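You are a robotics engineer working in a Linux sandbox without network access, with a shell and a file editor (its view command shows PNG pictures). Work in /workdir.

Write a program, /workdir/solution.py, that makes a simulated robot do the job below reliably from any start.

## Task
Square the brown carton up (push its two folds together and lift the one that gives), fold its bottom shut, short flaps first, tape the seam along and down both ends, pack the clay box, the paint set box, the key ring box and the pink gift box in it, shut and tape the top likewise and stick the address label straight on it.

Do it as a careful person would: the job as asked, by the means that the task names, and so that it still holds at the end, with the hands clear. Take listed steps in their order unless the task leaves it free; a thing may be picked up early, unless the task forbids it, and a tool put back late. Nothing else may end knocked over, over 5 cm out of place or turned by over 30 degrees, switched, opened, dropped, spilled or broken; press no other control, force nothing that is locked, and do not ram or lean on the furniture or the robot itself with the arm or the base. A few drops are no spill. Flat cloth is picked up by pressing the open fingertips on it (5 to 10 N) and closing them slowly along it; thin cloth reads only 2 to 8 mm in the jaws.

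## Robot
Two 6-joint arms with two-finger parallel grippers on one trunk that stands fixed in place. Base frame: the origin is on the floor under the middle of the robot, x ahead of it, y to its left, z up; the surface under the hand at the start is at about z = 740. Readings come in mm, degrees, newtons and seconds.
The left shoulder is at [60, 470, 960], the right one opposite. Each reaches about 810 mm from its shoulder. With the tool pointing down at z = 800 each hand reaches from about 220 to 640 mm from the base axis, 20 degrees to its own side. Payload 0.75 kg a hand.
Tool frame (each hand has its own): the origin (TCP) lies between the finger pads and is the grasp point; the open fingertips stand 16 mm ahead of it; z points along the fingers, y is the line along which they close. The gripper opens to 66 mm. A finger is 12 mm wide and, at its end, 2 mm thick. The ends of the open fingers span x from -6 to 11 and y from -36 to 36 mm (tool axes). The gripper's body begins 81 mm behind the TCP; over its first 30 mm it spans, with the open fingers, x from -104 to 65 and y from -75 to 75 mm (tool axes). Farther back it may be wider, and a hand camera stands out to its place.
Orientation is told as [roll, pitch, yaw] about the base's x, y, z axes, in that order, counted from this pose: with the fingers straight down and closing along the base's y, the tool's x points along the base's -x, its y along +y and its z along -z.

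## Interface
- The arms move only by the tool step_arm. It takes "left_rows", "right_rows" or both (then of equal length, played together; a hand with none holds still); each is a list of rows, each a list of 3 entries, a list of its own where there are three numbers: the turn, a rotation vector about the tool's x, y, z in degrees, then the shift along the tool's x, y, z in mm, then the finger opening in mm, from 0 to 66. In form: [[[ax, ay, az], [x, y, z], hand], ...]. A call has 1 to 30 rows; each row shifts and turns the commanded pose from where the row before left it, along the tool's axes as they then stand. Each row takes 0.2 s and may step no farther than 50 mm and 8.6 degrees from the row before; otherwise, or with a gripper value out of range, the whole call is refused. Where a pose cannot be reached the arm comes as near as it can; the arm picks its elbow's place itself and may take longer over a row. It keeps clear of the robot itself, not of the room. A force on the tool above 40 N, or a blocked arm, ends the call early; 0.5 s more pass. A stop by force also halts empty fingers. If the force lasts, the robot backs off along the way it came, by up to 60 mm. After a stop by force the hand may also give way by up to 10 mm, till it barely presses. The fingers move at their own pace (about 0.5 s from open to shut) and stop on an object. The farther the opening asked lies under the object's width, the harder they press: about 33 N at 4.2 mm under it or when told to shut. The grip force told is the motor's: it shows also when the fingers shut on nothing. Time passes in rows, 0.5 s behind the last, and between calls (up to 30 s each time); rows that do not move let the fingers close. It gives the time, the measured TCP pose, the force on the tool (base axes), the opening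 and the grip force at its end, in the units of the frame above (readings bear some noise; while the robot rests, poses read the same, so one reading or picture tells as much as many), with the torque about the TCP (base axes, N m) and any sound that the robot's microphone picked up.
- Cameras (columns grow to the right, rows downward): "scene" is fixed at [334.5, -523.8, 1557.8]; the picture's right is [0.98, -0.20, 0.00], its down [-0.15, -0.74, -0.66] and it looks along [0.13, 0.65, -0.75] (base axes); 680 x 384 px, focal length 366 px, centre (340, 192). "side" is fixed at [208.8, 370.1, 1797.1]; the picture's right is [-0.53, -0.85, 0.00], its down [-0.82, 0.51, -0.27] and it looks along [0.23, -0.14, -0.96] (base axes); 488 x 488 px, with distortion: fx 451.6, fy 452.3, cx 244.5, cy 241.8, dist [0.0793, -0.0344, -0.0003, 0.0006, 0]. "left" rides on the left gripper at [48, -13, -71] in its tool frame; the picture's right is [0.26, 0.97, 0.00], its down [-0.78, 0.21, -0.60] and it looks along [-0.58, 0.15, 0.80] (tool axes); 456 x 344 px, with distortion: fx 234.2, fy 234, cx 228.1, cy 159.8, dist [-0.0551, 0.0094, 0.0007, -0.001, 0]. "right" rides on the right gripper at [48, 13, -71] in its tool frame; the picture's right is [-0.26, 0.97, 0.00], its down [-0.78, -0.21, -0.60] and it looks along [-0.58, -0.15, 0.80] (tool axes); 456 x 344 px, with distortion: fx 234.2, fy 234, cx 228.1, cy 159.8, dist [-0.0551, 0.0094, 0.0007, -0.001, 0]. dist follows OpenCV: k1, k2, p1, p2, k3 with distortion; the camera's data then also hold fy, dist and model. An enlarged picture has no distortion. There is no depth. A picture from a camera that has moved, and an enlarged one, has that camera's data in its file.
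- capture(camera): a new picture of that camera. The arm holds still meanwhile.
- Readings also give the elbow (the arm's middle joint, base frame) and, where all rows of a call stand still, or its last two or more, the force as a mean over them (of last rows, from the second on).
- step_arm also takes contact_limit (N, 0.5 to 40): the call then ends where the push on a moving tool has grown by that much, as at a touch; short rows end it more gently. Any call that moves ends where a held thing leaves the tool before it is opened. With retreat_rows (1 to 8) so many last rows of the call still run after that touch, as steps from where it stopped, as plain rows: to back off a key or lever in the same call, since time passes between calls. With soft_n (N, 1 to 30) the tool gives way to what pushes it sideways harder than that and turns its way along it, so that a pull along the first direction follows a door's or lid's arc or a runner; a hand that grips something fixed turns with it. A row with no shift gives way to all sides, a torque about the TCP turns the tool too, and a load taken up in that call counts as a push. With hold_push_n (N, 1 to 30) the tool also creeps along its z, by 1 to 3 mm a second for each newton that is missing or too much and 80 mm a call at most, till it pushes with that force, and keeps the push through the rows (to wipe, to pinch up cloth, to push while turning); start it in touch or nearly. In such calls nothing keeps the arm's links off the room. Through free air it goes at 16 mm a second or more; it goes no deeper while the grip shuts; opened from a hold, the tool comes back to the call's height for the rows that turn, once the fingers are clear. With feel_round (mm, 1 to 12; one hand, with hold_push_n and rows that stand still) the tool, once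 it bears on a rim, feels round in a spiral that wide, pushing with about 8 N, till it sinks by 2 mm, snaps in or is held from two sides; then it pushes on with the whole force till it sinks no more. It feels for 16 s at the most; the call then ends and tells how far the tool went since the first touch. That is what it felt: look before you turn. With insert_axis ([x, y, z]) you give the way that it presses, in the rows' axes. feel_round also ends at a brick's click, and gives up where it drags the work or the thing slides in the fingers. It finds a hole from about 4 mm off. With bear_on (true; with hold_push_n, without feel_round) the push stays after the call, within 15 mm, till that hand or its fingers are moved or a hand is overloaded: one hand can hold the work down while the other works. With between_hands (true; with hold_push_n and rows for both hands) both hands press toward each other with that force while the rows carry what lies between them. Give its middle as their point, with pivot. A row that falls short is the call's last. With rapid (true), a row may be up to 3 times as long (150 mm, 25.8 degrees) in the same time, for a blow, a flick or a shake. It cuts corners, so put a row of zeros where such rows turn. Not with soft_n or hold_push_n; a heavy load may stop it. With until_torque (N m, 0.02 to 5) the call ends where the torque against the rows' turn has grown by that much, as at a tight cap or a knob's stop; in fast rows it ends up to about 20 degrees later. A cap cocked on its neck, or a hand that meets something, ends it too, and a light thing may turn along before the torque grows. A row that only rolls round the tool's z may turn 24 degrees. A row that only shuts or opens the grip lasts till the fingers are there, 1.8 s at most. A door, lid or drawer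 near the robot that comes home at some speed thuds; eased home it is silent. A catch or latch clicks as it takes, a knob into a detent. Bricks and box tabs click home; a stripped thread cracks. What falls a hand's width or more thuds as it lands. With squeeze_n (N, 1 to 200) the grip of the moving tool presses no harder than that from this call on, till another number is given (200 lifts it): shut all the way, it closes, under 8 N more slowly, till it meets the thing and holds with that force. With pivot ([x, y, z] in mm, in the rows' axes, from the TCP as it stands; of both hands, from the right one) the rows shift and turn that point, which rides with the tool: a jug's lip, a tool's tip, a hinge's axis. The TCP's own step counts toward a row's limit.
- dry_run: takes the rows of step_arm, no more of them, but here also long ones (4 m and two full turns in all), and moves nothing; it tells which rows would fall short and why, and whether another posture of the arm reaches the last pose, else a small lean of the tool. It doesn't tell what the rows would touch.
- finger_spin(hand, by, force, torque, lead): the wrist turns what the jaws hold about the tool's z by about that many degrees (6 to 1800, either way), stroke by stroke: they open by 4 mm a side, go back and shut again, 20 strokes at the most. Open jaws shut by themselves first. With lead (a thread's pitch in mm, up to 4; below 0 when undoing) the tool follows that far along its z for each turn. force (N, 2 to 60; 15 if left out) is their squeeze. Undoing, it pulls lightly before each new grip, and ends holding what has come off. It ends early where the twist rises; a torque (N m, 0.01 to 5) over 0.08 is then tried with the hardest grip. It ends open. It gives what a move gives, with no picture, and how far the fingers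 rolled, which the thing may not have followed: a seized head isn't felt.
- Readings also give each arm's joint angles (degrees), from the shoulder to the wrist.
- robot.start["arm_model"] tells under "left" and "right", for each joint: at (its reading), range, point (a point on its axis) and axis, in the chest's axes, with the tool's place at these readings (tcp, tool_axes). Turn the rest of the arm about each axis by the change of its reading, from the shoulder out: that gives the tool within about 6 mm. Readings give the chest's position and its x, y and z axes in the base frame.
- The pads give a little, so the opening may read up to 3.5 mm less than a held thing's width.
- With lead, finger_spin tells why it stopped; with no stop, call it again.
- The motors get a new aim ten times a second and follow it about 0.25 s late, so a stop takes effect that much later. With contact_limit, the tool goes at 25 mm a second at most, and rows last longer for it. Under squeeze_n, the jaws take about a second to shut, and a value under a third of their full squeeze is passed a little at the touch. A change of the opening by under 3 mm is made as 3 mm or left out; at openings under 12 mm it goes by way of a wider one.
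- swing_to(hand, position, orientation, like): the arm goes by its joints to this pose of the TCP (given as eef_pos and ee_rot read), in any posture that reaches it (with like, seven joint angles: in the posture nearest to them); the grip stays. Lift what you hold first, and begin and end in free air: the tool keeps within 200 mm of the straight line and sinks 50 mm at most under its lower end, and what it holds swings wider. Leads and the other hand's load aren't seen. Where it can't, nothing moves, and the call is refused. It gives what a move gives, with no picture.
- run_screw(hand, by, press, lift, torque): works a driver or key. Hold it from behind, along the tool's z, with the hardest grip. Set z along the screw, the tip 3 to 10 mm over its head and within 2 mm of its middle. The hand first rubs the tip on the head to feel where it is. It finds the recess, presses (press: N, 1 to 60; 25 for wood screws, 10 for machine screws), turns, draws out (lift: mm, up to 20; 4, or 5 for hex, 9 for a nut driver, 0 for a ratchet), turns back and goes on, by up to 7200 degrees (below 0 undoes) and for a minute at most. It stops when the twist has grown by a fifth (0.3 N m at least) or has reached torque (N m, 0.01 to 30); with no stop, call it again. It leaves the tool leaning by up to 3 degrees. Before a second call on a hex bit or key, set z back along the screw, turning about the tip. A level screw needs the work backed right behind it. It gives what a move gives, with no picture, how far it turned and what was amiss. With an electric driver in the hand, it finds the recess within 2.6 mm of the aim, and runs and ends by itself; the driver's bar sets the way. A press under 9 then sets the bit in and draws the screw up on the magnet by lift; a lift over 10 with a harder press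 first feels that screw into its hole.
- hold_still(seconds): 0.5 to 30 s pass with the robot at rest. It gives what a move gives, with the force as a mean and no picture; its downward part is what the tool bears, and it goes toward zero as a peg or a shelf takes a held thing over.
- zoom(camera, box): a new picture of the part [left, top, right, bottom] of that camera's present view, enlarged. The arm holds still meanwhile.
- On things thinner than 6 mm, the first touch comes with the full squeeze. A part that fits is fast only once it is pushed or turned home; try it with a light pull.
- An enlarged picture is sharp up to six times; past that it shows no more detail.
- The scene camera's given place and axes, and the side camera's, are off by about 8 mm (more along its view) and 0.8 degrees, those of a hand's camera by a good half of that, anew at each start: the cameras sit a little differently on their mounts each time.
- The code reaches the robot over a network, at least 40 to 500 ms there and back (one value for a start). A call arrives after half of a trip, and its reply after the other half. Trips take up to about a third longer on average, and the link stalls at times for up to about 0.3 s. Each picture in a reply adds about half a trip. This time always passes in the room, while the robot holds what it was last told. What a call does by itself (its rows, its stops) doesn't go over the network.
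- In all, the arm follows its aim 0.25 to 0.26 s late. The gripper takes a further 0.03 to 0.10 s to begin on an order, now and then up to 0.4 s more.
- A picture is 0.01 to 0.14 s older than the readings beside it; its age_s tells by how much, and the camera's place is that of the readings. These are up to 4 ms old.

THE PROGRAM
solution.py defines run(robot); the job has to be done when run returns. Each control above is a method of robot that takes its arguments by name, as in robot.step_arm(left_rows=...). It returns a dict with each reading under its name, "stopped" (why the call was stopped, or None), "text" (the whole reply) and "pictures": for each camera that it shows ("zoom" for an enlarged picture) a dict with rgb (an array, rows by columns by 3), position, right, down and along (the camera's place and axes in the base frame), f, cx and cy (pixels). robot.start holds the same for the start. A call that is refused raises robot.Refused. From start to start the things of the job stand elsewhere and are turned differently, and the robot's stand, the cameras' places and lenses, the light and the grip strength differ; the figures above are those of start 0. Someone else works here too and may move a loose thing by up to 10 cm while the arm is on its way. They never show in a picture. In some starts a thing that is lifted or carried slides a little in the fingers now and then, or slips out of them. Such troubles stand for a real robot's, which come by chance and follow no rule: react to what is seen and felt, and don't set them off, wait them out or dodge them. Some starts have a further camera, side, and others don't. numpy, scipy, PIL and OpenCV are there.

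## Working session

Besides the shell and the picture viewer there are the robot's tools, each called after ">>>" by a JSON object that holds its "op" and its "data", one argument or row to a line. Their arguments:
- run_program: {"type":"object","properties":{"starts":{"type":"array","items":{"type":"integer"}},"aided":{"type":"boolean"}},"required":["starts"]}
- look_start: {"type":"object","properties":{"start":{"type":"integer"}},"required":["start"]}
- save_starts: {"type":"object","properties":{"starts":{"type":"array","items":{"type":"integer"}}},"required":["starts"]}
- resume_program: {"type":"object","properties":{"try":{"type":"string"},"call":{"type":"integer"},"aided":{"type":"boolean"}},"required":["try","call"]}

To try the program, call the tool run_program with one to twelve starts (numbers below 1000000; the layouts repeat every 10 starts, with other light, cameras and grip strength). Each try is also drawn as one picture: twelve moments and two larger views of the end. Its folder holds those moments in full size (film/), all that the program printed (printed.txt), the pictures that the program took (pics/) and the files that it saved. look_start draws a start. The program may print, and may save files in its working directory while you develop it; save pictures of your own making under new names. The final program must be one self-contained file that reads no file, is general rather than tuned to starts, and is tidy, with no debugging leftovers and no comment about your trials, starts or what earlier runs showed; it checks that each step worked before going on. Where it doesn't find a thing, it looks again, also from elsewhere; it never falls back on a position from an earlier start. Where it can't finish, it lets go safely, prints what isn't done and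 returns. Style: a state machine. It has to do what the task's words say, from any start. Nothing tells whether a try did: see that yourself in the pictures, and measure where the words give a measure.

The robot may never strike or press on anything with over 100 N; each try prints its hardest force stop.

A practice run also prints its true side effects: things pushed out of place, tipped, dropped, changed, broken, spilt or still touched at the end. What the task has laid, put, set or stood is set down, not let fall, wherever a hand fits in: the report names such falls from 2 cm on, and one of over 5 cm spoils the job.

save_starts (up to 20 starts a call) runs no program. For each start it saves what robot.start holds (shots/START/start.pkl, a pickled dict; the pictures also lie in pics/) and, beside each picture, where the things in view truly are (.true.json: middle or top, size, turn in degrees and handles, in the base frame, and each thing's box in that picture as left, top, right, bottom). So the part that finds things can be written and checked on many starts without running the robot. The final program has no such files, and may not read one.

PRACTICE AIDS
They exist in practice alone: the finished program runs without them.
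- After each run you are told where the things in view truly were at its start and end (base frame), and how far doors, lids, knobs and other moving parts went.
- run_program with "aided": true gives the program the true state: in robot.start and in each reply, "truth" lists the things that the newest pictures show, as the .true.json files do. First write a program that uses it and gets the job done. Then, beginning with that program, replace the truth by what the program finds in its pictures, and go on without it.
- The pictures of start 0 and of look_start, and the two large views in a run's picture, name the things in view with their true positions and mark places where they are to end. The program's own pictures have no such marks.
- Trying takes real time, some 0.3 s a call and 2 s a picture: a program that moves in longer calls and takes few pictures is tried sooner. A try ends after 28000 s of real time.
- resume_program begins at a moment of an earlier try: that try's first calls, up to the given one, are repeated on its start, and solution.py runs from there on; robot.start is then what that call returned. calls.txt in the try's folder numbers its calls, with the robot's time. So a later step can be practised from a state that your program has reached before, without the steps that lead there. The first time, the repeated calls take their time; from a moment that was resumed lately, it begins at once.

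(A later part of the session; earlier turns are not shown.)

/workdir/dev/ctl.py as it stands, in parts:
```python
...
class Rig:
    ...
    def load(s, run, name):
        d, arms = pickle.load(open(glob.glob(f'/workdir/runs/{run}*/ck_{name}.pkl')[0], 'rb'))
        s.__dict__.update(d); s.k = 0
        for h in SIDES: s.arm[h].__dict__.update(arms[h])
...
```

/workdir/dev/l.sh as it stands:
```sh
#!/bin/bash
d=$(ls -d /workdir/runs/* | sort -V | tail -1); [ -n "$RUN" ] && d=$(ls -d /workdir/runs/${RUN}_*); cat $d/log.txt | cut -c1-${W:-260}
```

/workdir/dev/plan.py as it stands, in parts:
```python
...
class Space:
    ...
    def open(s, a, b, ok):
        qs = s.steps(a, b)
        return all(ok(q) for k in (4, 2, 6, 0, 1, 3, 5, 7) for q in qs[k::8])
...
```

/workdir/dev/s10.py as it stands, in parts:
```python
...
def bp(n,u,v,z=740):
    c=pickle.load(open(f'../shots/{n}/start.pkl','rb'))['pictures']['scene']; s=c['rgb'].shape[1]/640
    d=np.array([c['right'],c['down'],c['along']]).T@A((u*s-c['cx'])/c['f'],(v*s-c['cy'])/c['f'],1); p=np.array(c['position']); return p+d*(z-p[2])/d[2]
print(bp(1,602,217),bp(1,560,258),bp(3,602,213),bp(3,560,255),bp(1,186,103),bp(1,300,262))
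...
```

```bash
cd /workdir/dev; for f in t60 t61 t62 t63 t65 t68 t71 t72; do echo "## $f"; cat $f.py; done
```

```text
## t60
def run(robot):
    g, k, t, w, P, mv, st = setup(robot, '072', 'done'); C = A(400, 0, 860); O = k.O
    def look(n, cam='scene'): g.rep(n); g.snap(n, C, 560, cam=cam); g.ang()
    a = g.arm['right']
    pL, RL = g.goal('left'); g.move('left', (pL, RL, 0, Z*0), (pL+Z*50,)); g.extra = [carton_block(O, t, 922)]
    g.go('left', A(400, 330, 1000), DOWN)
    G = np.eye(3); Cr = A(455, -405, 769)-G@A(-141.5, 50.5, 0)
    p, R = gun_arc(Cr, G, 50, 62, -12)
    g.go('right', p+Z*50, R, step=30, turn=5); peek(g); gun_state(g)
    g.move('right', (p, R), step=8); a.load = (.33, NIP); a.held = None
    g.move('right', *[gun_arc(Cr, G, k, max(62, 84-k), -6-k*.12) for k in range(45, -1, -5)], step=10); g.rep('down', 'right')
    a.load = (0, NIP); g.grip('right', 50); p, R = g.goal('right'); g.move('right', (p-R[:, 2]*80,)); g.snap('gun', A(455, -405, 769), 500); g.tr('gun')
    g.save('nogun')
    a.point = A(0, 0, 16)
    def left(O, z, out=0, f=0): 
        return tip(O+w*(78.5+out+4)+Z*z, aimx(-(w*1+t*.75+Z*.6), -Z))+(0, -w*f)
    def right(O, z, pitch, roll, out=0, f=0):
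        R = rot(w, roll-160)@aimx(w, -Z); R = R@rot(Y, -pitch*np.sign(R[2, 0]))
        return tip(O-w*(78.5+out+6*sin(pitch))+Z*z, R)+(66, w*f)
    FL, SG_ = -1, 1
    g.go('left', *left(O, 842, 30)[:3]); g.go('right', A(330, -300, 1000), rot(Z, 40)@DOWN, 66)
    p, R = right(O, 842, 25, 0, 60)[:2]; g.log(ik('right', p, R)); g.swing('right', p+Z*50, R, like=A(50, 10, 130, 0, -30, -160)); g.move('right', right(O, 842, 25, 0, 30))
    two = lambda *ws, **kw: g.move2([left(x[0], x[1], *x[4:]) for x in ws], [right(*x) for x in ws], **kw)
    two((O, 842, 25, 0, 3, 0), step=6); two((O, 842, 25, 0, 0, 9), step=2); look('grasp')
    O2 = A(400, 30, 0)
    two((O, 870, 20, 0, 0, 9), (O2, 925, 0, 0, 0, 9), step=10, turn=3); look('up')
    two(*[(O2, 925, 0, SG_*r, 0, 9) for r in (45, 90)], turn=5); look('90')
    two(*[(O2, 925, 0, SG_*r, 0, 9) for r in (135, 180)], turn=5); look('180')
    two((O2, 890, 15, SG_*180, 0, 9), (O2, 830, 27, SG_*180, 0, 9), step=10, turn=3); two((O2, 817, 27, SG_*180, 0, 9), step=3); look('down')
    two((O2, 817, 27, SG_*180, 2, 0), (O2, 830, 27, SG_*180, 30, 0), step=5); look('free'); g.tr('carton')
    g.save('flipped')
## t61
def run(robot):
    g = begin(robot, '074', 'flipped'); C = A(400, 40, 860)
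    def look(n, cam='scene'): g.rep(n); g.snap(n, C, 560, cam=cam); g.ang()
    O, t, w = A(386.5, 40, 0), rot(Z, 141)@X, -rot(Z, 141)@Y
    g.extra = [carton_block(O, t, 920)]
    p, R = g.goal('right'); g.move('right', (p+A(10, -100, 90),)); g.swing('right', A(330, -250, 1030), rot(Z, 40)@DOWN, like=A(40, 0, 100, 0, 70, 0))
    def spread(n, al, r, tilt, x):
        R = aimx(-Z*cos(tilt)-n*sin(tilt), n*x)
        return tip(O+n*(75+r*sin(al)-7*cos(al))+Z*(843+r*cos(al)+7*sin(al)), R)+(66,)
    both = lambda al, r, tilt: (spread(w, al, r, tilt, -1), spread(-w, al, r, tilt, 1))
    def go(ws, **kw): g.move2([x[0] for x in ws], [x[1] for x in ws], **kw)
    s = both(-9, 100, 22)
    g.go('left', *s[0]); g.go('right', *s[1])
    go([both(-14, 58, 22)]); look('in'); last = -10
    for al in (60, 95, 120):
        go([both(a, 52, np.interp(a, [0, 60, 120], [22, 30, 30])) for a in np.arange(last+5, al+1, 5)]); look(f'a{al}')
        go([both(a, 52, np.interp(a, [0, 60, 120], [22, 30, 30])) for a in np.arange(al-10, al*.3, -10)]); look(f'r{al}'); last = int(al*.3)
        g.save(f'b{al}')
## t62
def run(robot):
    g = begin(robot, '075', 'b120'); C = A(400, 40, 860)
    def look(n, cam='side', at=C): g.rep(n, 'left'); g.snap(n, at, 420, cam=cam)
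    O, t, w = A(381, 33.5, 0), rot(Z, 140)@X, -rot(Z, 140)@Y
    g.extra = [Block(O+Z*830, (227, 280, 180), np.column_stack([t, -w, Z]))]
    g.move2([(g.goal('left')[0]+Z*60,)], [(g.goal('right')[0]+Z*60,)]); g.go('right', A(330, -300, 1030), rot(Z, 40)@DOWN)
    a = g.arm['left']
    for name, size, side, base, roll in (('clay box', (100, 50, 32), 34, 747, 8), ('paint set box', (105, 40, 28), -33, 747, 8), ('pink gift box', (52, 48, 36), 34, 783, 0), ('key ring box', (62, 44, 24), -33, 779, 0)):
        b = g.truth[name]; d = rot(Z, b['yaw'])@X; P = A(*b['centre'][:2], 749+size[2]+1)
        d = d*np.sign(d@(SH['left']-P)+100*d[1]); R = aimx(-Z*cos(12)-d*sin(12), d)
        g.go('left', P+Z*70, R, 66); g.move('left', (P, R), step=10); g.settle('left'); g.grip('left', 0); g.rep('grip', 'left')
        f0 = g.call('hold_still', seconds=.5)
        g.move('left', (P+Z*60, R)); a.held = np.array([(x, 0, 18, 34) for x in (-30, 0, 30)], float)
        R = rot(t, roll*np.sign(side)*np.sign((rot(t, 9)@-Z)@w))@aimx(-Z*cos(12)-t*sin(12), t)
        Q = O+w*(side-np.sign(side)*roll*.3)+Z*(base+size[2]+1+4+roll*.4)
        g.go('left', A(Q[0], Q[1], 985), R); look('over'); g.tr(name)
        g.move('left', (Q+Z*25, R)); g.move('left', (Q, R), step=5); look('down'); g.tr(name)
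        g.grip('left', size[1]+8); a.held = None; g.move('left', (Q+Z*30-w*np.sign(side)*roll*.5,), (A(Q[0], Q[1], 960),), step=12); look('free'); g.tr(name); g.ang()
    g.go('left', A(380, 300, 1060), DOWN); look('all'); g.tr('box'); look('all', 'scene'); g.ang()
    g.save('packed')
## t63
def run(robot):
    g = begin(robot, '075', 'b120'); C = A(400, 40, 860)
    def look(n, cam='side', at=C): g.rep(n, 'left'); g.snap(n, at, 420, cam=cam)
    O, t, w = A(381, 33.5, 0), rot(Z, 140)@X, -rot(Z, 140)@Y
    g.extra = [Block(O+Z*830, (227, 280, 180), np.column_stack([t, -w, Z]))]
    g.move2([(g.goal('left')[0]+Z*60,)], [(g.goal('right')[0]+Z*60,)]); g.go('right', A(330, -300, 1030), rot(Z, 40)@DOWN)
    a = g.arm['left']
    for name, size, side, base, roll in (('clay box', (100, 50, 32), 34, 747, 8), ('paint set box', (105, 40, 28), -33, 747, 8), ('pink gift box', (52, 48, 36), 34, 783, 0), ('key ring box', (62, 44, 24), -33, 779, 0)):
        for i in range(3):
            b = g.truth[name]; d = rot(Z, b['yaw'])@X; P = A(*b['centre'][:2], 749+size[2]+1)
            d = d*np.sign(d@(SH['left']-P)+100*d[1]); R = aimx(-Z*cos(12)-d*sin(12), d)
            g.go('left', P+Z*60, R, 66); g.snap('pre', cam='left'); g.tr(name)
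            if np.linalg.norm(A(*g.truth[name]['centre'])-b['centre']) < 2: break
        g.move('left', (P, R), step=10); g.settle('left'); g.grip('left', 0); g.rep('grip', 'left')
        f0 = g.call('hold_still', seconds=.5)
        g.move('left', (P+Z*60, R)); a.held = np.array([(x, 0, 18, 34) for x in (-30, 0, 30)], float)
        R = rot(t, roll*np.sign(side)*np.sign((rot(t, 9)@-Z)@w))@aimx(-Z*cos(12)-t*sin(12), t)
        Q = O+w*(side-np.sign(side)*roll*.3)+Z*(base+size[2]+1+4+roll*.4)
        g.go('left', A(Q[0], Q[1], 985), R); pass
        g.move('left', (Q+Z*25, R)); g.move('left', (Q, R), step=5); pass
        g.grip('left', size[1]+8); a.held = None; g.move('left', (Q+Z*30-w*np.sign(side)*roll*.5,), (A(Q[0], Q[1], 960),), step=12); pass
    g.go('left', A(380, 300, 1060), DOWN); look('all'); g.tr('box'); look('all', 'scene'); g.ang()
    g.save('packed')
    c = g.truth['brown carton']
    if 'DRY' not in os.environ: t = rot(Z, c['yaw'])@X; w = np.cross(t, Z); O = A(*c['centre'][:2], 0)+w*76.75
    def P(s, c, depth, jaw, O=O, t=t, f=0):
        w = np.cross(t, Z); roll = 16 if s < 0 else 8
        R = aimx(-Z*cos(roll)-s*w*sin(roll), -w if s < 0 else -w)
        return at(O+s*t*(110-c)+Z*(839.5-depth), R, (0, 0, 16))+(jaw,)
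    def go(*ws, **kw): g.move2([P(1, *x) for x in ws], [P(-1, *x) for x in ws], step=9, **kw)
    g.go('left', *P(1, -52, -100, 66)); g.go('right', *P(-1, -52, -100, 66))
    go((-48, -55, 66), (-38, -55, 66)); look('at'); g.ang()
    go((-10, -48, 66), (6, -30, 66)); look('half'); g.ang()
    go((9, 0, 66), (9, 32, 66)); look('down'); g.ang()
    go(*[(4, 32, 0)]*4); look('shut'); g.ang(); g.rep('shut')
    O2, t2 = A(421, -41, 0), rot(Z, 141)@X
    go((4, 32, 0, O2, t2)); look('moved'); g.ang()
    go(*[(9, 32, 66, O2, t2)]*2, (9, -40, 66, O2, t2)); look('rest'); g.ang(); g.tr('box')
    g.save('shorts')
## t65
def run(robot):
    g = begin(robot, '077', 'shorts'); C = A(420, -40, 860)
    def look(n, cam='side'): g.rep(n); g.snap(n, C, 480, cam=cam); g.ang()
    O, t = A(424, -43, 0), rot(Z, 140)@X; w = np.cross(t, Z); e = t; H = 843
    g.extra = [Block(O+Z*815, (227, 280, 150), np.column_stack([t, -w, Z]))]
    g.move2([(g.goal('left')[0]+Z*30+t*40+w*30,)], [(g.goal('right')[0]+Z*30-w*40,)])
    def both(al, r=50, out=0, f=0):
        lw = np.interp(al, [0, 90], [29, 42]); d = out+5.5; res = []
        for k in (1, -1):
            n = w*k; R = aim(-n*sin(lw)-(Z*cos(25)+k*e*sin(25))*cos(lw), w)
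            res.append(tip(O-t*15+n*(76.75+d*cos(al)-r*sin(al))+Z*(H+r*cos(al)+d*sin(al)), R)+(0, -f*(n*cos(al)+Z*sin(al))))
        return res
    def go(ws, **kw): g.move2([x[0] for x in ws], [x[1] for x in ws], **kw)
    s = both(-72, 88, 0)
    g.go('right', s[1][0]+Z*60, *s[1][1:3]); g.go('left', s[0][0]+Z*60, *s[0][1:3]); go([s])
    go([both(-60, 65, 0, 3), both(-24, 50, 0, 6)], step=6)
    go([both(a, out=-2, f=9) for a in np.arange(-20, 93, 4)]); look('shut')
    g.move('left', *[both(a)[0] for a in np.arange(85, 10, -10)])
    def truth():
        if 'DRY' in os.environ: return O, t, w
        c = g.truth['brown carton']; t_ = rot(Z, c['yaw'])@X; w_ = np.cross(t_, Z); return A(*c['centre'][:2], 0)+w_*76.75, t_, w_
    look('rel'); O, t, w = truth()
    g.extra = [carton_block(O, t, 905)]
    g.move('left', (g.goal('left')[0]+w*20+Z*35,))
    RL = aimx(-Z*cos(35)-t*sin(35), t); P = O+t*42
    g.go('left', *tip(P+w*32+Z*(H+80), RL), 66)
    g.move('left', tip(P+w*32+Z*(H+45), RL), tip(P+w*10+Z*(H+26), RL)+(66, -Z*5), tip(P+Z*(H+8), RL)+(66, -Z*9), tip(P+Z*(H+4), RL)+(66, -Z*24), step=6); look('astride')
    p, R = g.goal('right'); g.move('right', (p, R, 0, Z*0), (p-w*60+Z*40,)); g.extra = [carton_block(O, t, H+5)]; look('alone')
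    g.save('astride')
    b = g.truth['red tape gun'] if 'DRY' not in os.environ else dict(centre=[463,-412,769], yaw=-9)
    G0 = rot(Z, b['yaw']); Cr = A(*b['centre'])-G0@A(-141.5, 50.5, 0); a = g.arm['right']
    p, R = propped(Cr, G0, *PROP[0])
    g.go('right', p-R[:, 2]*70, R, 50); g.move('right', (p, R), step=10); g.settle('right'); g.grip('right', 0, squeeze_n=14); g.log(g.r['right_grip_force'], g.r['right_opening'])
    a.load = (.33, NIP)
    g.move('right', *prop_path(Cr, G0, 0, 1), step=12); peek(g); gun_state(g); g.log(g.r['right_grip_force'])
    g.grip('right', 0, squeeze_n=20); g.log(g.r['right_grip_force'], g.r['right_opening'])
    g.move('right', *prop_path(Cr, G0, 1, 4), step=12); peek(g); gun_state(g); g.log(g.r['right_grip_force']); g.snap('prop', Cr+Z*100, 600)
    Gt = gun_in_tool(64); Ot = NIP-Gt@PIVOT; a.load = (.66, Ot+Gt@GUN_COM); a.held = gun_balls(Ot, Gt)
    g.move('right', (g.goal('right')[0]+Z*110,), gun_tool(O-t*150+Z*(H+30), gun_axes(t, -20), 64), step=20, turn=5); peek(g); gun_state(g); g.snap('gun', O+Z*950, 700)
    g.Cr, g.G0 = Cr, G0; g.save('ready')
## t68
def run(robot):
    g = begin(robot, '079', 'astride'); a = g.arm['right']
    O, t = A(433, -28, 0), rot(Z, 140)@X; w = np.cross(t, Z); top = 844.6
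    yaw = -9; Cr = A(463, -412, 769)-rot(Z, yaw)@A(-141.5, 50.5, 0); pr = prop2(Cr, yaw, -1); g.extra = [carton_block(O, t, top+2)]
    p, R = pr[0]
    g.go('right', p-R[:, 2]*70, R, 50); g.move('right', (p, R), step=10); g.settle('right'); g.grip('right', 0, squeeze_n=20); g.log(g.r['right_grip_force'], g.r['right_opening'])
    g.snap('flat', cam='right'); gun_state(g)
    a.load = (.4, NIP)
    for i in range(4): g.move('right', *pr[1+5*i:6+5*i], step=12); peek(g); gun_state(g)
    Gt = gun_in_tool(86); Ot = NIP-Gt@PIVOT; a.load = (.66, Ot+Gt@GUN_COM); a.held = gun_balls(Ot, Gt)
    g.move('right', (g.goal('right')[0]+Z*60,), step=12); peek(g); gun_state(g)
    rows = joint_rows('right', [a.qd, A(5, 10, 80, 84, 60, -95), OVER], 0, 30, 5); g.log('tilt', [round((r[1]@Gt)[2, 2], 2) for r in rows[::3]])
    g.play({'right': rows}); peek(g); gun_state(g)
    g.swing('right', *fk('right', UNDER), like=UNDER); peek(g); Ot, Gt = gun_state(g); g.rep('under', 'right'); g.log(a.q); g.snap('hang', cam='right')
    p, R = gun_tool(O-t*160+Z*(top+40), gun_axes(t, -20), 86); rows = joint_rows('right', [a.qd, a.solve(p, R)], 0, 30, 5); g.log('tilt', [round((r[1]@Gt)[2, 2], 2) for r in rows[::3]])
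    g.play({'right': rows}); peek(g); gun_state(g); g.snap('gun', O+Z*950, 700)
    g.Cr, g.yaw = Cr, yaw; g.save('ready')
## t71
def run(robot):
    g = begin(robot, '082', 'ready'); a = g.arm['right']
    O, t = A(435, -28, 0), rot(Z, 140)@X; w = np.cross(t, Z); top = 844.6
    Gt = gun_in_tool(81); Ot = NIP-Gt@A(-192.3, 33.5, -14); a.point = Ot; a.held = gun_balls(Ot, Gt)
    def P(s, z, lean, f=(0, 0, 0), yaw=0, roll=0, dw=0):
        R = rot(t, roll*np.sign((rot(t, 12)@-w)[2]))@rot(Z, yaw)@gun_axes(t, lean)@Gt.T
        return at(O+t*s+w*dw+Z*(top+z), R, Ot)+(0, f)
    mv = lambda *x, **kw: g.move('right', *x, **dict(dict(step=6, turn=2.5), **kw))
    D = []
    def where(n):
        nonlocal Ot, Gt
        r = g.snap('h', cam='right'); f = g.f; g.f = open(os.devnull, 'w'); o, G = gun_state(g); g.f = f; p, R = g.pose('right'); c = p+R@o-O; gx = (R@G)[:, 0]
        sl = math.degrees(math.atan2(-G[2, 2], G[0, 2])); Ot, Gt = o, gun_in_tool(sl); D.append((g.k, o, G))
        g.log(g.n, g.k, n, 'roller s %.1f w %.1f z %.1f lean %.1f' % (c@t, c@w, c[2]-top, math.degrees(math.atan2(-gx@t, -gx[2]))), 'slant %.1f give %.1f' % (sl, rotvec(Gt.T@G)[2]), g.r['right_opening'], round(np.linalg.norm(a.force)), 'room %.0f' % clearance(p, R, 22, [STAND, TABLE]), a.q)
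        return c[2]-top
    heard = lambda: 'heard' in g.r['text'] and 'rip' in g.r['text'].split('heard')[-1]
    def wall(sg, cells, roll):
        Q = lambda s, z, L, f: P(sg*s, z, L, -sg*t*f, 3*sg, roll); dz = 6; f = 6
        mv(Q(140, cells[0][0]+dz, cells[0][1], 0), step=8); where('off'); mv(Q(127, cells[0][0]+dz, cells[0][1], 0), step=2)
        for z, L in cells:
            for i in range(8):
                mv(Q(125, z+dz, L, f), step=3, turn=1.5); hd = heard(); e = where(f'z {z} f {f} dz {dz:.0f} {"RIP" if hd else ""}')-z; dz -= .5*e
                if hd and abs(e) < 9: f -= 1; break
                if abs(e) < 9: f = min(f+1.5, 14)
        mv(Q(125, z+dz, L, 2), Q(135, z+dz, L, 0), step=3)
    wall(-1, ((-44, -58), (-29, -66), (-13, -72)), -2)
    mv(P(-138, 10, -55, Z*0, 0, -6), P(-135, 30, -25, Z*0, 0, -10), P(-110, 34, 0, Z*0, 0, -10)); where('over'); g.snap('wall', O-t*110+Z*800, 200)
    mv(P(-97, 22, 0), P(-97, 13, 0, -Z*10), step=3); where('down')
    for s in range(-82, -15, 16): mv(P(s, 13, 0, -Z*10))
    where('half')
    pL, RL = g.goal('left'); g.move('left', (pL, RL, 66, Z*0), (pL+Z*40,), (pL+Z*60+w*170,))
    for s in range(-2, 111, 16): mv(P(s, 13, s*.25, -Z*10))
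    mv(*[P(105, 13, 28+(10-f)*2, -Z*f) for f in np.arange(9.5, 4, -.7)]); where('end')
    u = rot(Z, 74)@X; R2 = aimx(-Z*cos(42)-u*sin(42), u); p2 = at(O+Z*top-t*5+w*15, R2, (0, 0, 16))[0]
    g.extra = [carton_block(O, t, top+2)]; g.go('left', p2+Z*35+w*40, R2, 0); g.move('left', (p2+Z*8,)); g.move('left', (p2+Z*2, R2, 0, -Z*24), step=5); g.snap('hold', O+Z*830, 400); g.ang()
    g.save('hold')
    mv(P(104, 30, 45), P(140, 30, 64, Z*0, 3, 0)); where('over')
    wall(1, ((-13, 76), (-28, 72), (-43, 68)), 3)
    mv(P(142, 0, 62, Z*0, 4, 0)); mv(P(190, 45, 50, Z*0, 6, -5), step=8)
    pL, RL = g.goal('left'); g.move('left', (pL, RL, 0, Z*0), (pL+Z*50,)); g.go('left', A(400, 330, 1000), DOWN)
    g.snap('done', O+Z*830, 400, 'side'); where('free'); g.save('cut'); pickle.dump(D, open('D.pkl', 'wb'))
## t72
def run(robot):
    g = begin(robot, '085', 'cut'); a = g.arm['right']
    O, t = A(435, -28, 0), rot(Z, 140)@X; w = np.cross(t, Z); top = 844.6
    p, R = gun_tool(O+t*60+Z*(top+90), gun_axes(t, 10), 85); g.move('right', (p, R), step=20, turn=4)
    g.play({'right': joint_rows('right', [a.qd, UNDER], 0, 30, 5)}); g.swing('right', *fk('right', OVER), like=OVER); peek(g); gun_state(g)
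    pr = prop2(g.Cr, g.yaw, 1)[::-1]; q = a.solve(pr[0][0]+Z*60, pr[0][1], A(-20, 35, 88, 70, 95, -140))
    g.play({'right': joint_rows('right', [a.qd, A(5, 10, 80, 84, 60, -95), q], 0, 30, 5)}); peek(g); gun_state(g)
    g.move('right', pr[0], step=10); a.load = (.4, NIP); a.held = None; a.point = A(0, 0, 16)
    g.move('right', *pr[1:], step=12); peek(g); gun_state(g)
    a.load = (0, NIP); g.grip('right', 50, squeeze_n=200); p, R = g.goal('right'); g.move('right', (p-R[:, 2]*80,)); g.snap('gun', cam='right'); g.tr('gun')
    g.save('nogun'); g.extra = [carton_block(O, t, top+2), Block((460, -410, 770), (330, 130, 60))]
    L = A(412, -250, 815)
    g.go('right', L+A(10, 0, 90), rot(Y, -20)@DOWN, 66); g.snap('label', cam='right'); g.tr('label')
    z = rot(Z, 50)@A(cos(28), 0, -sin(28))
    for sg in (1, -1): g.log(sg, ik('right', L-z*50, aim(z, sg*Z)))
    g.swing('right', L-z*50+Z*60, aim(z, Z), like=A(30, 10, 140, -20, -50, 100)); g.move('right', (L-z*50,)); g.snap('label', cam='right'); g.rep('near', 'right')
    g.snap('label', L, 200); g.snap('label', L, 200, 'side'); g.log(g.truth['address label'], g.truth['label feeder']); g.save('look')
```

```bash
cd /workdir/dev; python3 - <<'E'
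import cv2,numpy as np,json
ims=[]
for i in range(20):
    im=cv2.imread(f'../shots/{i}/pics/000_scene.png'); c=json.load(open(f'../shots/{i}/pics/000_scene.json'))
    print(i,im.shape,np.round(c['position']),np.round(c['along'],2),round(c['f']),c.get('dist'))
    im=cv2.resize(im,(476,269),interpolation=cv2.INTER_AREA); cv2.putText(im,str(i),(4,18),0,.6,(0,255,255),2); ims.append(im)
cv2.imwrite('../pics/m.png',np.vstack([np.hstack(ims[i:i+4]) for i in range(0,20,4)]))
E
```

```text
0 (384, 680, 3) [ 334. -524. 1558.] [ 0.13  0.65 -0.75] 366 None
1 (384, 680, 3) [  16. -603. 1693.] [ 0.36  0.51 -0.78] 394 None
2 (384, 680, 3) [ 832. -286. 1636.] [-0.38  0.47 -0.8 ] 410 None
3 (384, 680, 3) [-107. -626. 2043.] [ 0.37  0.43 -0.82] 528 None
4 (384, 680, 3) [ -46. -463. 1764.] [ 0.36  0.52 -0.77] 522 None
5 (384, 680, 3) [1013. -332. 1432.] [-0.59  0.52 -0.62] 463 None
6 (384, 680, 3) [ 364. -540. 1526.] [ 0.01  0.67 -0.74] 370 None
7 (384, 680, 3) [ 508. -554. 1477.] [-0.1   0.71 -0.7 ] 372 None
8 (384, 680, 3) [ 857.  236. 1656.] [-0.53 -0.09 -0.84] 445 None
9 (384, 680, 3) [ 937. -221. 1571.] [-0.54  0.41 -0.73] 453 None
10 (384, 680, 3) [ 929. -118. 1628.] [-0.52  0.3  -0.8 ] 524 None
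11 (384, 680, 3) [-110. -589. 1630.] [ 0.51  0.51 -0.7 ] 470 None
12 (384, 680, 3) [-168. -453. 1672.] [ 0.5   0.51 -0.7 ] 528 None
13 (384, 680, 3) [ 590. -522. 1501.] [-0.16  0.67 -0.73] 385 None
14 (384, 680, 3) [ 813. -408. 1552.] [-0.38  0.58 -0.73] 425 None
15 (384, 680, 3) [ 912.  506. 1613.] [-0.48 -0.28 -0.83] 392 None
16 (384, 680, 3) [ 903.  402. 1620.] [-0.5  -0.23 -0.83] 399 None
17 (384, 680, 3) [ 208. -549. 1446.] [ 0.2   0.7  -0.68] 387 None
18 (384, 680, 3) [-377. -622. 1609.] [ 0.57  0.59 -0.58] 528 None
19 (384, 680, 3) [ 598. -512. 1546.] [-0.14  0.64 -0.75] 390 None
```

View /workdir/pics/m.png

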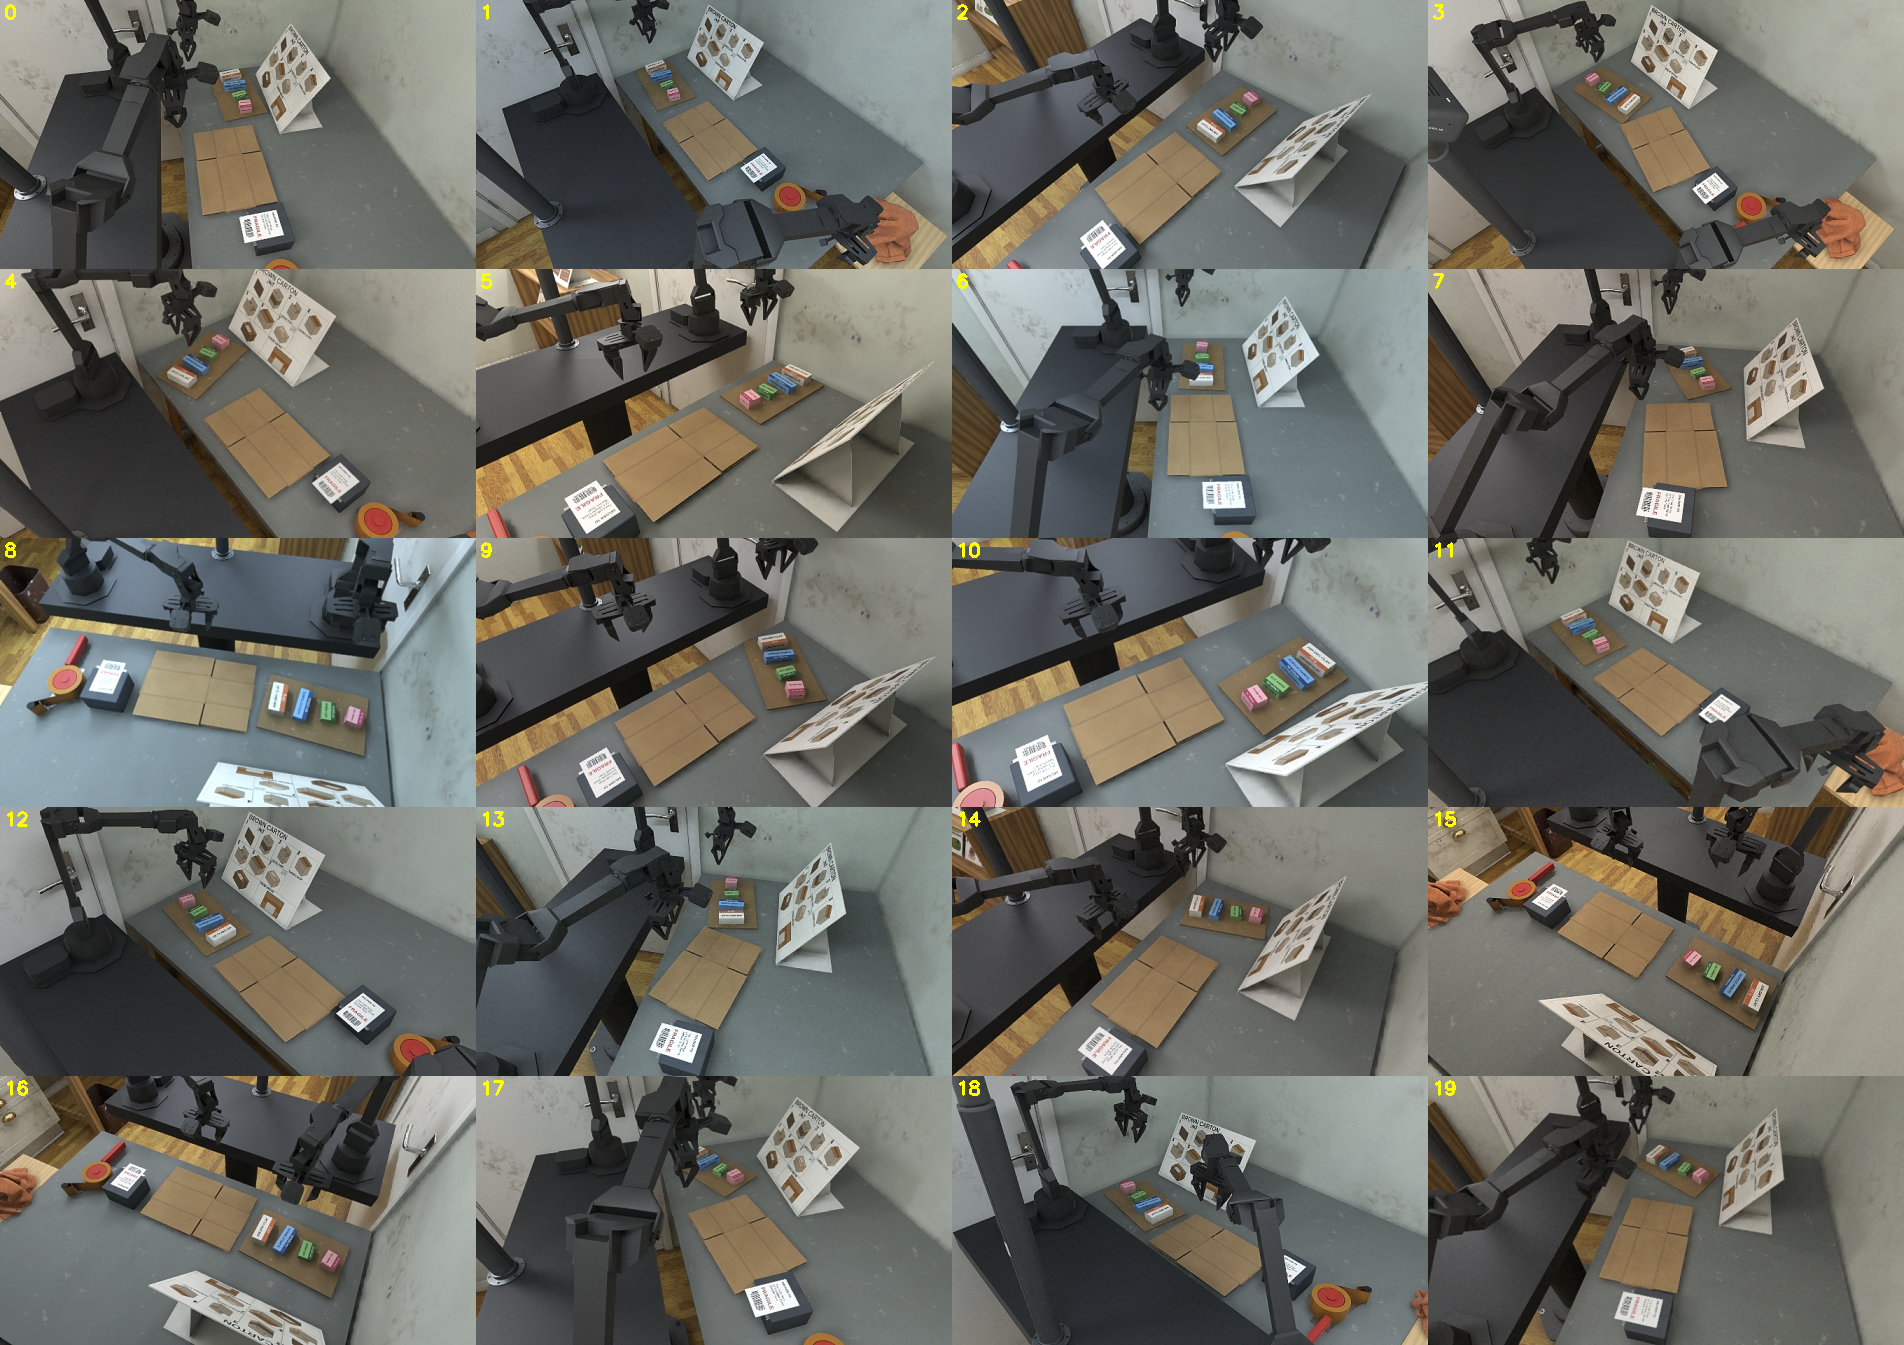

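```bash
cd /workdir/dev; for r in 018 021 027 029; do echo "== $r"; RUN=$r W=200 ./l.sh | grep -v NOTE | head -44; done
```

```text
== 018
3 press l p [429.  129.1 765.3] err [-1.  -0.9  2.3] [-0.1  0.  -0. ] F [-1.1  1.3  4.1] o 65.9
3 press r p [432.3 -81.6 769.2] err [ 2.3 -1.6  3.2] [-0.  -0.2 -0.1] F [ 0.3 -0.2  4.9] o 65.9
4 slid l p [379.3 189.5 764.4] err [-0.7 -0.5  1.4] [-0.1 -0.1 -0.3] F [ 7.1 -7.2 -5.7] o 65.9
4 slid r p [384.4 -23.2 769.1] err [ 4.4 -3.2  3.1] [ 0.1 -0.3 -0.5] F [ -7.7 -12.1   4.9] o 65.7
    T [406.0, 136.0, 742.0] yaw -93.0 tilt 0 Bbf=0 Btf=0 Bw=178 fbf=0 ftf=0 lbf=0 ltf=0 lw=2
8 down l p [409.  225.1 762.8] err [-1.6  0.9 -1.2] [ 0.2  0.3 -0.2] F [-0.8 -0.2  5.7] o 65.9
8 down r p [ 393.2 -102.3  772.2] err [-0.4 -0.3  0.7] [-0.  -0.1  0.1] F [0.3 0.6 3.9] o 65.9
    T [406.0, 136.0, 742.0] yaw -93.0 tilt 0 Bbf=0 Btf=0 Bw=178 fbf=0 ftf=0 lbf=0 ltf=0 lw=2
CKPT touch 9
10 d8 l p [410.7 217.  764. ] err [ 0.5  0.9 -0.4] [-0.   0.2 -0.1] F [-7.3  4.6  1. ] o 65.9
10 d8 r p [394.5 -96.2 773.4] err [ 0.5 -2.3  0.7] [ 0.  -0.1  0. ] F [-6.3 -6.8  2.5] o 65.9
    T [406.0, 136.0, 742.0] yaw -93.0 tilt 0 Bbf=0 Btf=0 Bw=178 fbf=0 ftf=0 lbf=0 ltf=0 lw=2
12 d16 l p [412.2 216.6 763.5] err [ 2.4  8.5 -1.3] [0.4 0.4 0.5] F [-6.9  8.4  2.7] o 65.9
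12 d16 r p [398.1 -95.  773.7] err [ 3.7 -9.  -0.2] [-0.6  0.3 -0.4] F [ -8.2 -11.2   3. ] o 65.9
    T [407.0, 137.0, 742.0] yaw -93.0 tilt 0 Bbf=0 Btf=0 Bw=178 fbf=0 ftf=0 lbf=0 ltf=0 lw=2
14 d24 l p [414.5 216.9 762.7] err [ 5.1 16.7 -2.5] [0.9 0.7 1.4] F [-8.8 12.6  6.7] o 65.9
14 d24 r p [403.3 -94.1 773.1] err [  8.5 -16.1  -2. ] [-1.2  0.5 -0.9] F [ -9.1 -16.9   6.4] o 65.9
    T [410.0, 138.0, 742.0] yaw -93.0 tilt 0 Bbf=0 Btf=0 Bw=178 fbf=0 ftf=0 lbf=0 ltf=0 lw=2
16 d32 l p [418.5 216.9 762.7] err [ 9.5 24.7 -2.9] [1.2 0.7 2.1] F [-8.8 17.3  6.2] o 65.9
16 d32 r p [408.8 -93.9 772.6] err [ 13.6 -23.9  -3.7] [-1.8  0.7 -1.2] F [-10.8 -22.    7.2] o 66.1
    T [413.0, 138.0, 742.0] yaw -92.0 tilt 0 Bbf=0 Btf=0 Bw=178 fbf=0 ftf=0 lbf=0 ltf=0 lw=2
18 d40 l p [421.4 216.7 762.6] err [12.8 32.5 -3.4] [1.6 0.8 2.5] F [-11.6  22.3  11.4] o 66.1
18 d40 r p [413.9 -93.5 772.2] err [ 18.3 -31.5  -5.3] [-2.2  0.6 -1.7] F [-13.  -26.3  10.5] o 66.1
    T [417.0, 138.0, 742.0] yaw -92.0 tilt 0 Bbf=0 Btf=0 Bw=178 fbf=0 ftf=0 lbf=0 ltf=0 lw=2
== 021
12 squeeze l p [414.  252.7 755.3] err [ 7.8 17.3 -0.8] [0.5 0.1 1.3] F [-4.3 12.9  7.2] o 0.0
12 squeeze r p [400.4 -94.2 773.5] err [ 11.5 -18.5  -3.5] [-1.3  0.4 -1.1] F [ -8.4 -16.7   4.1] o 65.9
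    T [408.0, 137.0, 742.0] yaw -93.0 tilt 0 Bbf=0 Btf=0 Bw=178 fbf=0 ftf=0 lbf=0 ltf=0 lw=2
14 th15 l p [415.  251.8 755.9] err [11.9 22.3 -2.4] [ 0.8 -0.2  2.1] F [ 6.1 11.3 -7.9] o 0.0
14 th15 r p [404.1 -91.8 808.3] err [ 19.1 -26.8  -7.9] [-2.3  0.1 -1.5] F [ 8.1 -5.3 -4.3] o 66.1
    T [410.0, 137.0, 742.0] yaw -93.0 tilt 0 Bbf=0 Btf=0 Bw=165 fbf=0 ftf=0 lbf=0 ltf=0 lw=15 rtf=0
16 th35 l p [416.7 247.9 755.1] err [11.7 26.5 -2.5] [ 0.9 -0.2  2.7] F [-7.4 15.6  4.6] o 0.0
16 th35 r p [403.3 -83.2 861.6] err [ 15.2 -15.5   1.2] [-0.5 -0.7 -1.4] F [ 7.3 -2.3  2.1] o 65.9
    T [411.0, 131.0, 742.0] yaw -93.0 tilt 0 Bbf=0 Btf=0 Bw=145 fbf=0 lbf=0 ltf=0 lw=34 rtf=0 rw=34
18 th60 l p [416.1 228.5 754.1] err [ 9.2 17.8 -1.7] [ 0.8 -0.5  1.5] F [-0.2  7.5  4.4] o 0.0
18 th60 r p [408.3 -67.6 904. ] err [ 16.3 -12.5   7.1] [ 0.1 -0.9 -1.8] F [ 0.5 -6.8  1.5] o 65.9
    T [411.0, 110.0, 742.0] yaw -92.0 tilt 0 Bbf=0 Btf=0 Bw=122 lbf=0 ltf=0 lw=57 rbf=0 rtf=0 rw=57
20 th90 l p [416.1 206.9 751.9] err [ 8.9 14.4 -1.7] [ 0.5 -0.4  1.5] F [-2.4  8.3  2.5] o 0.0
20 th90 r p [409.5 -23.6 928.7] err [14.  -5.  14.3] [ 1.2 -0.7 -1.6] F [-2.1 -7.   9.9] o 64.8
    T [411.0, 87.0, 742.0] yaw -93.0 tilt 0 Bbf=0 Btf=0 Bw=93 lbf=0 ltf=0 lw=86 rbf=0 rtf=0 rw=86
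CKPT sq 21
22 th104 l p [412.3 217.8 751.5] err [ 5.1 10.2 -2.1] [0.4 0.7 1.9] F [  6.3   4.1 -10.6] o 0.0
22 th104 r p [411.4  12.6 926.3] err [14.  -4.5 17.2] [ 1.7 -0.8 -1.7] F [ -5.7 -10.7  11.7] o 65.2
    T [409.0, 86.0, 743.0] yaw -92.0 tilt 1 Bbf=0 Btf=0 Bw=80 lbf=0 ltf=0 lw=100 rbf=0 rtf=0 rw=100
24 leftoff l p [406.8 347.1 884. ] err [-0.4 -0.4  0.4] [-0.1  0.1 -0.1] F [ 0.1 -1.  -6.6] o 0.0
24 leftoff r p [409.7  15.3 926.2] err [12.3 -1.8 17.1] [ 1.7 -1.1 -1.1] F [-0.9 -3.9  9.3] o 64.8
    T [407.0, 86.0, 742.0] yaw -91.0 tilt 0 Bbf=0 Btf=0 Bw=80 lbf=0 lw=100 rbf=0 rtf=0 rw=100
CKPT off 25
26 th130 l p [407.3 347.4 884.8] err [ 0.2 -0.2  1.2] [-0.1 -0.1 -0.2] F [ 2.  -0.8 -5.4] o 0.0
26 th130 r p [402.6  75.4 894.7] err [ 2.3  2.3 13.1] [ 1.3 -0.4  0. ] F [-7.7 -8.5  3. ] o 65.2
    T [396.0, 72.0, 742.0] yaw -92.0 tilt 0 Bbf=0 Btf=0 Bw=51 lbf=0 lw=129 rbf=0 rtf=0 rw=129
28 back l p [407.5 347.4 885.4] err [ 0.3 -0.2  1.8] [-0.1 -0.2 -0.2] F [ 2.7 -0.8 -4.3] o 0.0
28 back r p [393.4 -32.4 929. ] err [-0.2  7.  19.5] [ 1.6 -0.8  0. ] F [2.7 5.1 8. ] o 64.8
    T [393.0, 66.0, 742.0] yaw -92.0 tilt 0 Bbf=0 Btf=0 Bw=89 lbf=0 lw=90 rbf=0 rtf=0 rw=90
== 027
27 132 r p [403.3  85.  889.3] err [ 2.4  1.4 10.3] [ 0.9 -0.2 -0.2] F [-5.5 -6.7  5.8] o 65.4
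    T [401.0, 80.0, 742.0] yaw -91.0 tilt 0 Bbf=0 Btf=0 Bw=46 fbf=0 ftf=0 lbf=0 lw=134 rbf=0 rtf=0 rw=134
134.0 134.0
29 100 r p [392.4   7.8 926.1] err [-1.3  3.3  5.6] [ 0.6 -0.3  0.2] F [ 8.   8.4 -0.5] o 65.5
    T [396.0, 73.0, 742.0] yaw -91.0 tilt 0 Bbf=0 Btf=0 Bw=77 fbf=0 ftf=0 lbf=0 lw=103 rbf=0 rtf=0 rw=103
103.0 103.0
CKPT b100 30
31 out r p [391.8  -3.  928.7] err [-1.9  2.5  5.2] [ 0.6 -0.2  0.2] F [ 6.4  9.4 -0.3] o 65.7
    T [396.0, 73.0, 742.0] yaw -91.0 tilt 0 Bbf=0 Btf=0 Bw=81 fbf=0 ftf=0 lbf=0 lw=98 rbf=0 rtf=0 rw=98
98.9 98.9
33 out r p [391.3 -11.8 929.1] err [-2.4  3.6  2.6] [0.4 0.1 0.3] F [ 7.5  8.5 -2.8] o 65.7
    T [396.0, 73.0, 742.0] yaw -91.0 tilt 0 Bbf=0 Btf=0 Bw=84 fbf=0 ftf=0 lbf=0 lw=95 rbf=0 rtf=0 rw=95
95.3 95.3
35 out r p [393.4 -24.  929.9] err [-0.2  1.4  0.5] [ 0.1 -0.2  0.3] F [ 8.3  7.7 -1. ] o 65.9
    T [396.0, 73.0, 742.0] yaw -91.0 tilt 0 Bbf=0 Btf=0 Bw=89 fbf=0 ftf=0 lbf=0 lw=90 rbf=0 rtf=0 rw=90
90.6 90.6
37 out r p [393.2 -35.  931.3] err [-0.4  0.5 -1.1] [ 0.1 -0.2  0.3] F [ 8.1  7.7 -3.1] o 65.9
    T [396.0, 73.0, 742.0] yaw -91.0 tilt 0 Bbf=0 Btf=0 Bw=93 fbf=0 ftf=0 lbf=0 lw=86 rbf=0 rtf=0 rw=86
86.4 86.4
39 out r p [393.3 -44.4 934.9] err [-0.4  1.1 -0.6] [-0.1  0.2 -0.1] F [ 8.6  8.  -4.5] o 65.9
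    T [396.0, 73.0, 742.0] yaw -91.0 tilt 0 Bbf=0 Btf=0 Bw=104 fbf=0 ftf=0 lbf=0 lw=75 rbf=0 rtf=0 rw=75
75.3 75.3
41 free r p [394.4 -84.3 985.2] err [ 0.7  1.2 -0.3] [ 0.  -0.1  0. ] F [ 8.   8.1 -1. ] o 65.9
    T [396.0, 73.0, 742.0] yaw -91.0 tilt 0 Bbf=0 Btf=0 Bw=105 ftf=0 lw=75 rbf=0 rtf=0 rw=75
75.0 75.0
43 later r p [393.6 -85.5 986.4] err [-0.1 -0.1  1. ] [ 0.1 -0.   0.1] F [ 5.8  5.1 -2. ] o 65.9
    T [396.0, 73.0, 742.0] yaw -91.0 tilt 0 Bbf=0 Btf=0 Bw=105 ftf=0 lw=75 rbf=0 rtf=0 rw=75
75.0 75.0
CKPT free 44
== 029
47 in l p [333.5  34.8 891.2] err [ 0.4 -0.3 -0.2] [-0.2  0.3  0. ] F [0.  3.1 3.8] o 40.1
    T [396.0, 73.0, 742.0] yaw -91.0 tilt 0 Bbf=0 Btf=0 Bw=105 fbf=0 lbf=0 ltf=0 lw=75 rbf=0 rtf=0 rw=75
49 shut l p [333.6  35.3 891.4] err [0.5 0.2 0. ] [-0.1 -0.   0.1] F [-0.2  4.   3.6] o 2.9
    T [394.0, 73.0, 743.0] yaw -91.0 tilt 1 Bbf=-2 Btf=0 Bw=105 fbf=0 lbf=0 ltf=0 lw=75 rbf=0 rtf=0 rw=75
51 lift l p [324.1  55.7 920.3] err [ 1.1  0.6 -1.1] [0.  0.1 0.1] F [ 2.  -8.8 -9.1] o 2.9
    T [375.0, 93.0, 769.0] yaw -91.0 tilt 5 Bbf=0 Btf=0 Bw=104 fbf=0 lbf=0 lw=75 rbf=0 rtf=0 rw=75
53 45 l p [389.   80.2 989.1] err [ 0.3 -0.  -2.2] [ 0.5 -0.  -0.3] F [ 1.1 -2.4 -6.9] o 2.9
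    T [329.0, 119.0, 839.0] yaw -91.0 tilt 44 Bbf=0 Btf=0 Bw=104 fbf=0 lbf=0 lw=75 rbf=0 rtf=0 rw=75
55 90 l p [456.   81.2 961.6] err [1.  0.9 0.6] [ 0.1 -0.3 -0.1] F [-12.4  12.3  -5.5] o 2.9
    T [306.0, 122.0, 892.0] yaw -90.0 tilt 88 Bbf=0 Btf=0 Bw=105 fbf=0 lbf=0 lw=74 rbf=0 rtf=0 rw=74
57 down l p [455.3  79.  930.8] err [ 0.3 -1.3  2.8] [-0.4 -0.3 -0.4] F [ 14.  -14.8   5. ] o 2.9
    T [304.0, 121.0, 868.0] yaw -90.0 tilt 90 Bbf=0 Btf=0 Bw=105 fbf=0 lbf=0 lw=74 rbf=0 rtf=0 rw=74
59 open l p [455.6  78.7 930.8] err [ 0.6 -1.5  2.8] [-0.5 -0.4 -0.3] F [ 5.8 -5.7  2.1] o 23.9
    T [304.0, 119.0, 866.0] yaw -90.0 tilt 90 Bbf=0 Btf=0 Bw=105 fbf=0 lbf=0 lw=74 rbf=0 rtf=0 rw=74
61 free l p [ 455.1  106.6 1023.2] err [ 0.1 -0.4 -1.2] [ 0.5 -0.2 -0.1] F [13.  -9.6  2.6] o 23.9
    T [304.0, 119.0, 866.0] yaw -90.0 tilt 90 Bbf=0 Btf=0 Bw=105 fbf=0 lbf=0 ltf=0 lw=74 rbf=0 rw=74
    T [304.0, 119.0, 866.0] yaw -90.0 tilt 90 Bbf=0 Btf=0 Bw=105 fbf=0 lbf=0 ltf=0 lw=74 rbf=0 rw=74
    T carton {'centre': [304.0, 119.0, 866.0], 'yaw': -90.0, 'tilt': 90, 'foot_top_z': [816.0, 917.0]}
    T carton inside {'top': [381.0, 119.0, 911.0], 'yaw': -90.0}
    T carton back bottom flap {'centre': [452.0, 79.0, 955.0], 'handles': [[452.0, 43.0, 985.0]], 'axis': [0.0, -1.0, 0.0], 'pivot': [452.0, 79.0, 917.0], 'now': 0.3}
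    T carton left bottom flap {'centre': [379.0, 211.0, 951.0], 'handles': [[402.0, 204.0, 981.0]], 'axis': [0.96, -0.27, 0.0], 'pivot': [379.0, 211.0, 913.0], 'now': 0.0}
    T carton right bottom flap {'centre': [377.0, -13.0, 951.0], 'handles': [[354.0, -6.0, 981.0]], 'axis': [-0.96, 0.27, 0.0], 'pivot': [377.0, -13.0, 913.0], 'now': -0.0}
    T carton back wall {'centre': [452.0, 79.0, 866.0], 'axis': [0.0, 0.0, 1.0], 'pivot': [450.0, -31.0, 866.0], 'now': 105.7}
    T carton front bottom flap {'centre': [304.0, 119.0, 955.0], 'handles': [[304.0, 155.0, 985.0]], 'axis': [0.0, 1.0, 0.0], 'pivot': [304.0, 119.0, 917.0], 'now': 0.1}
    T carton left wall {'centre': [379.0, 211.0, 866.0], 'axis': [0.0, 0.0, 1.0], 'pivot': [451.0, 189.0, 866.0], 'now': 74.3}
    T carton right wall {'centre': [378.0, -13.0, 866.0], 'axis': [0.0, 0.0, 1.0], 'pivot': [306.0, 9.0, 866.0], 'now': 74.3}
    T carton back top flap {'centre': [452.0, 79.0, 778.0], 'handles': [[452.0, 79.0, 748.0]], 'axis': [0.0, 1.0, 0.0], 'pivot': [452.0, 79.0, 816.0], 'now': 0.0}
    T carton left top flap {'centre': [379.0, 211.0, 782.0], 'handles': [[379.0, 211.0, 752.0]], 'axis': [-0.96, 0.27, 0.0], 'pivot': [379.0, 211.0, 820.0], 'now': 0.0}
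CKPT stand 63
```

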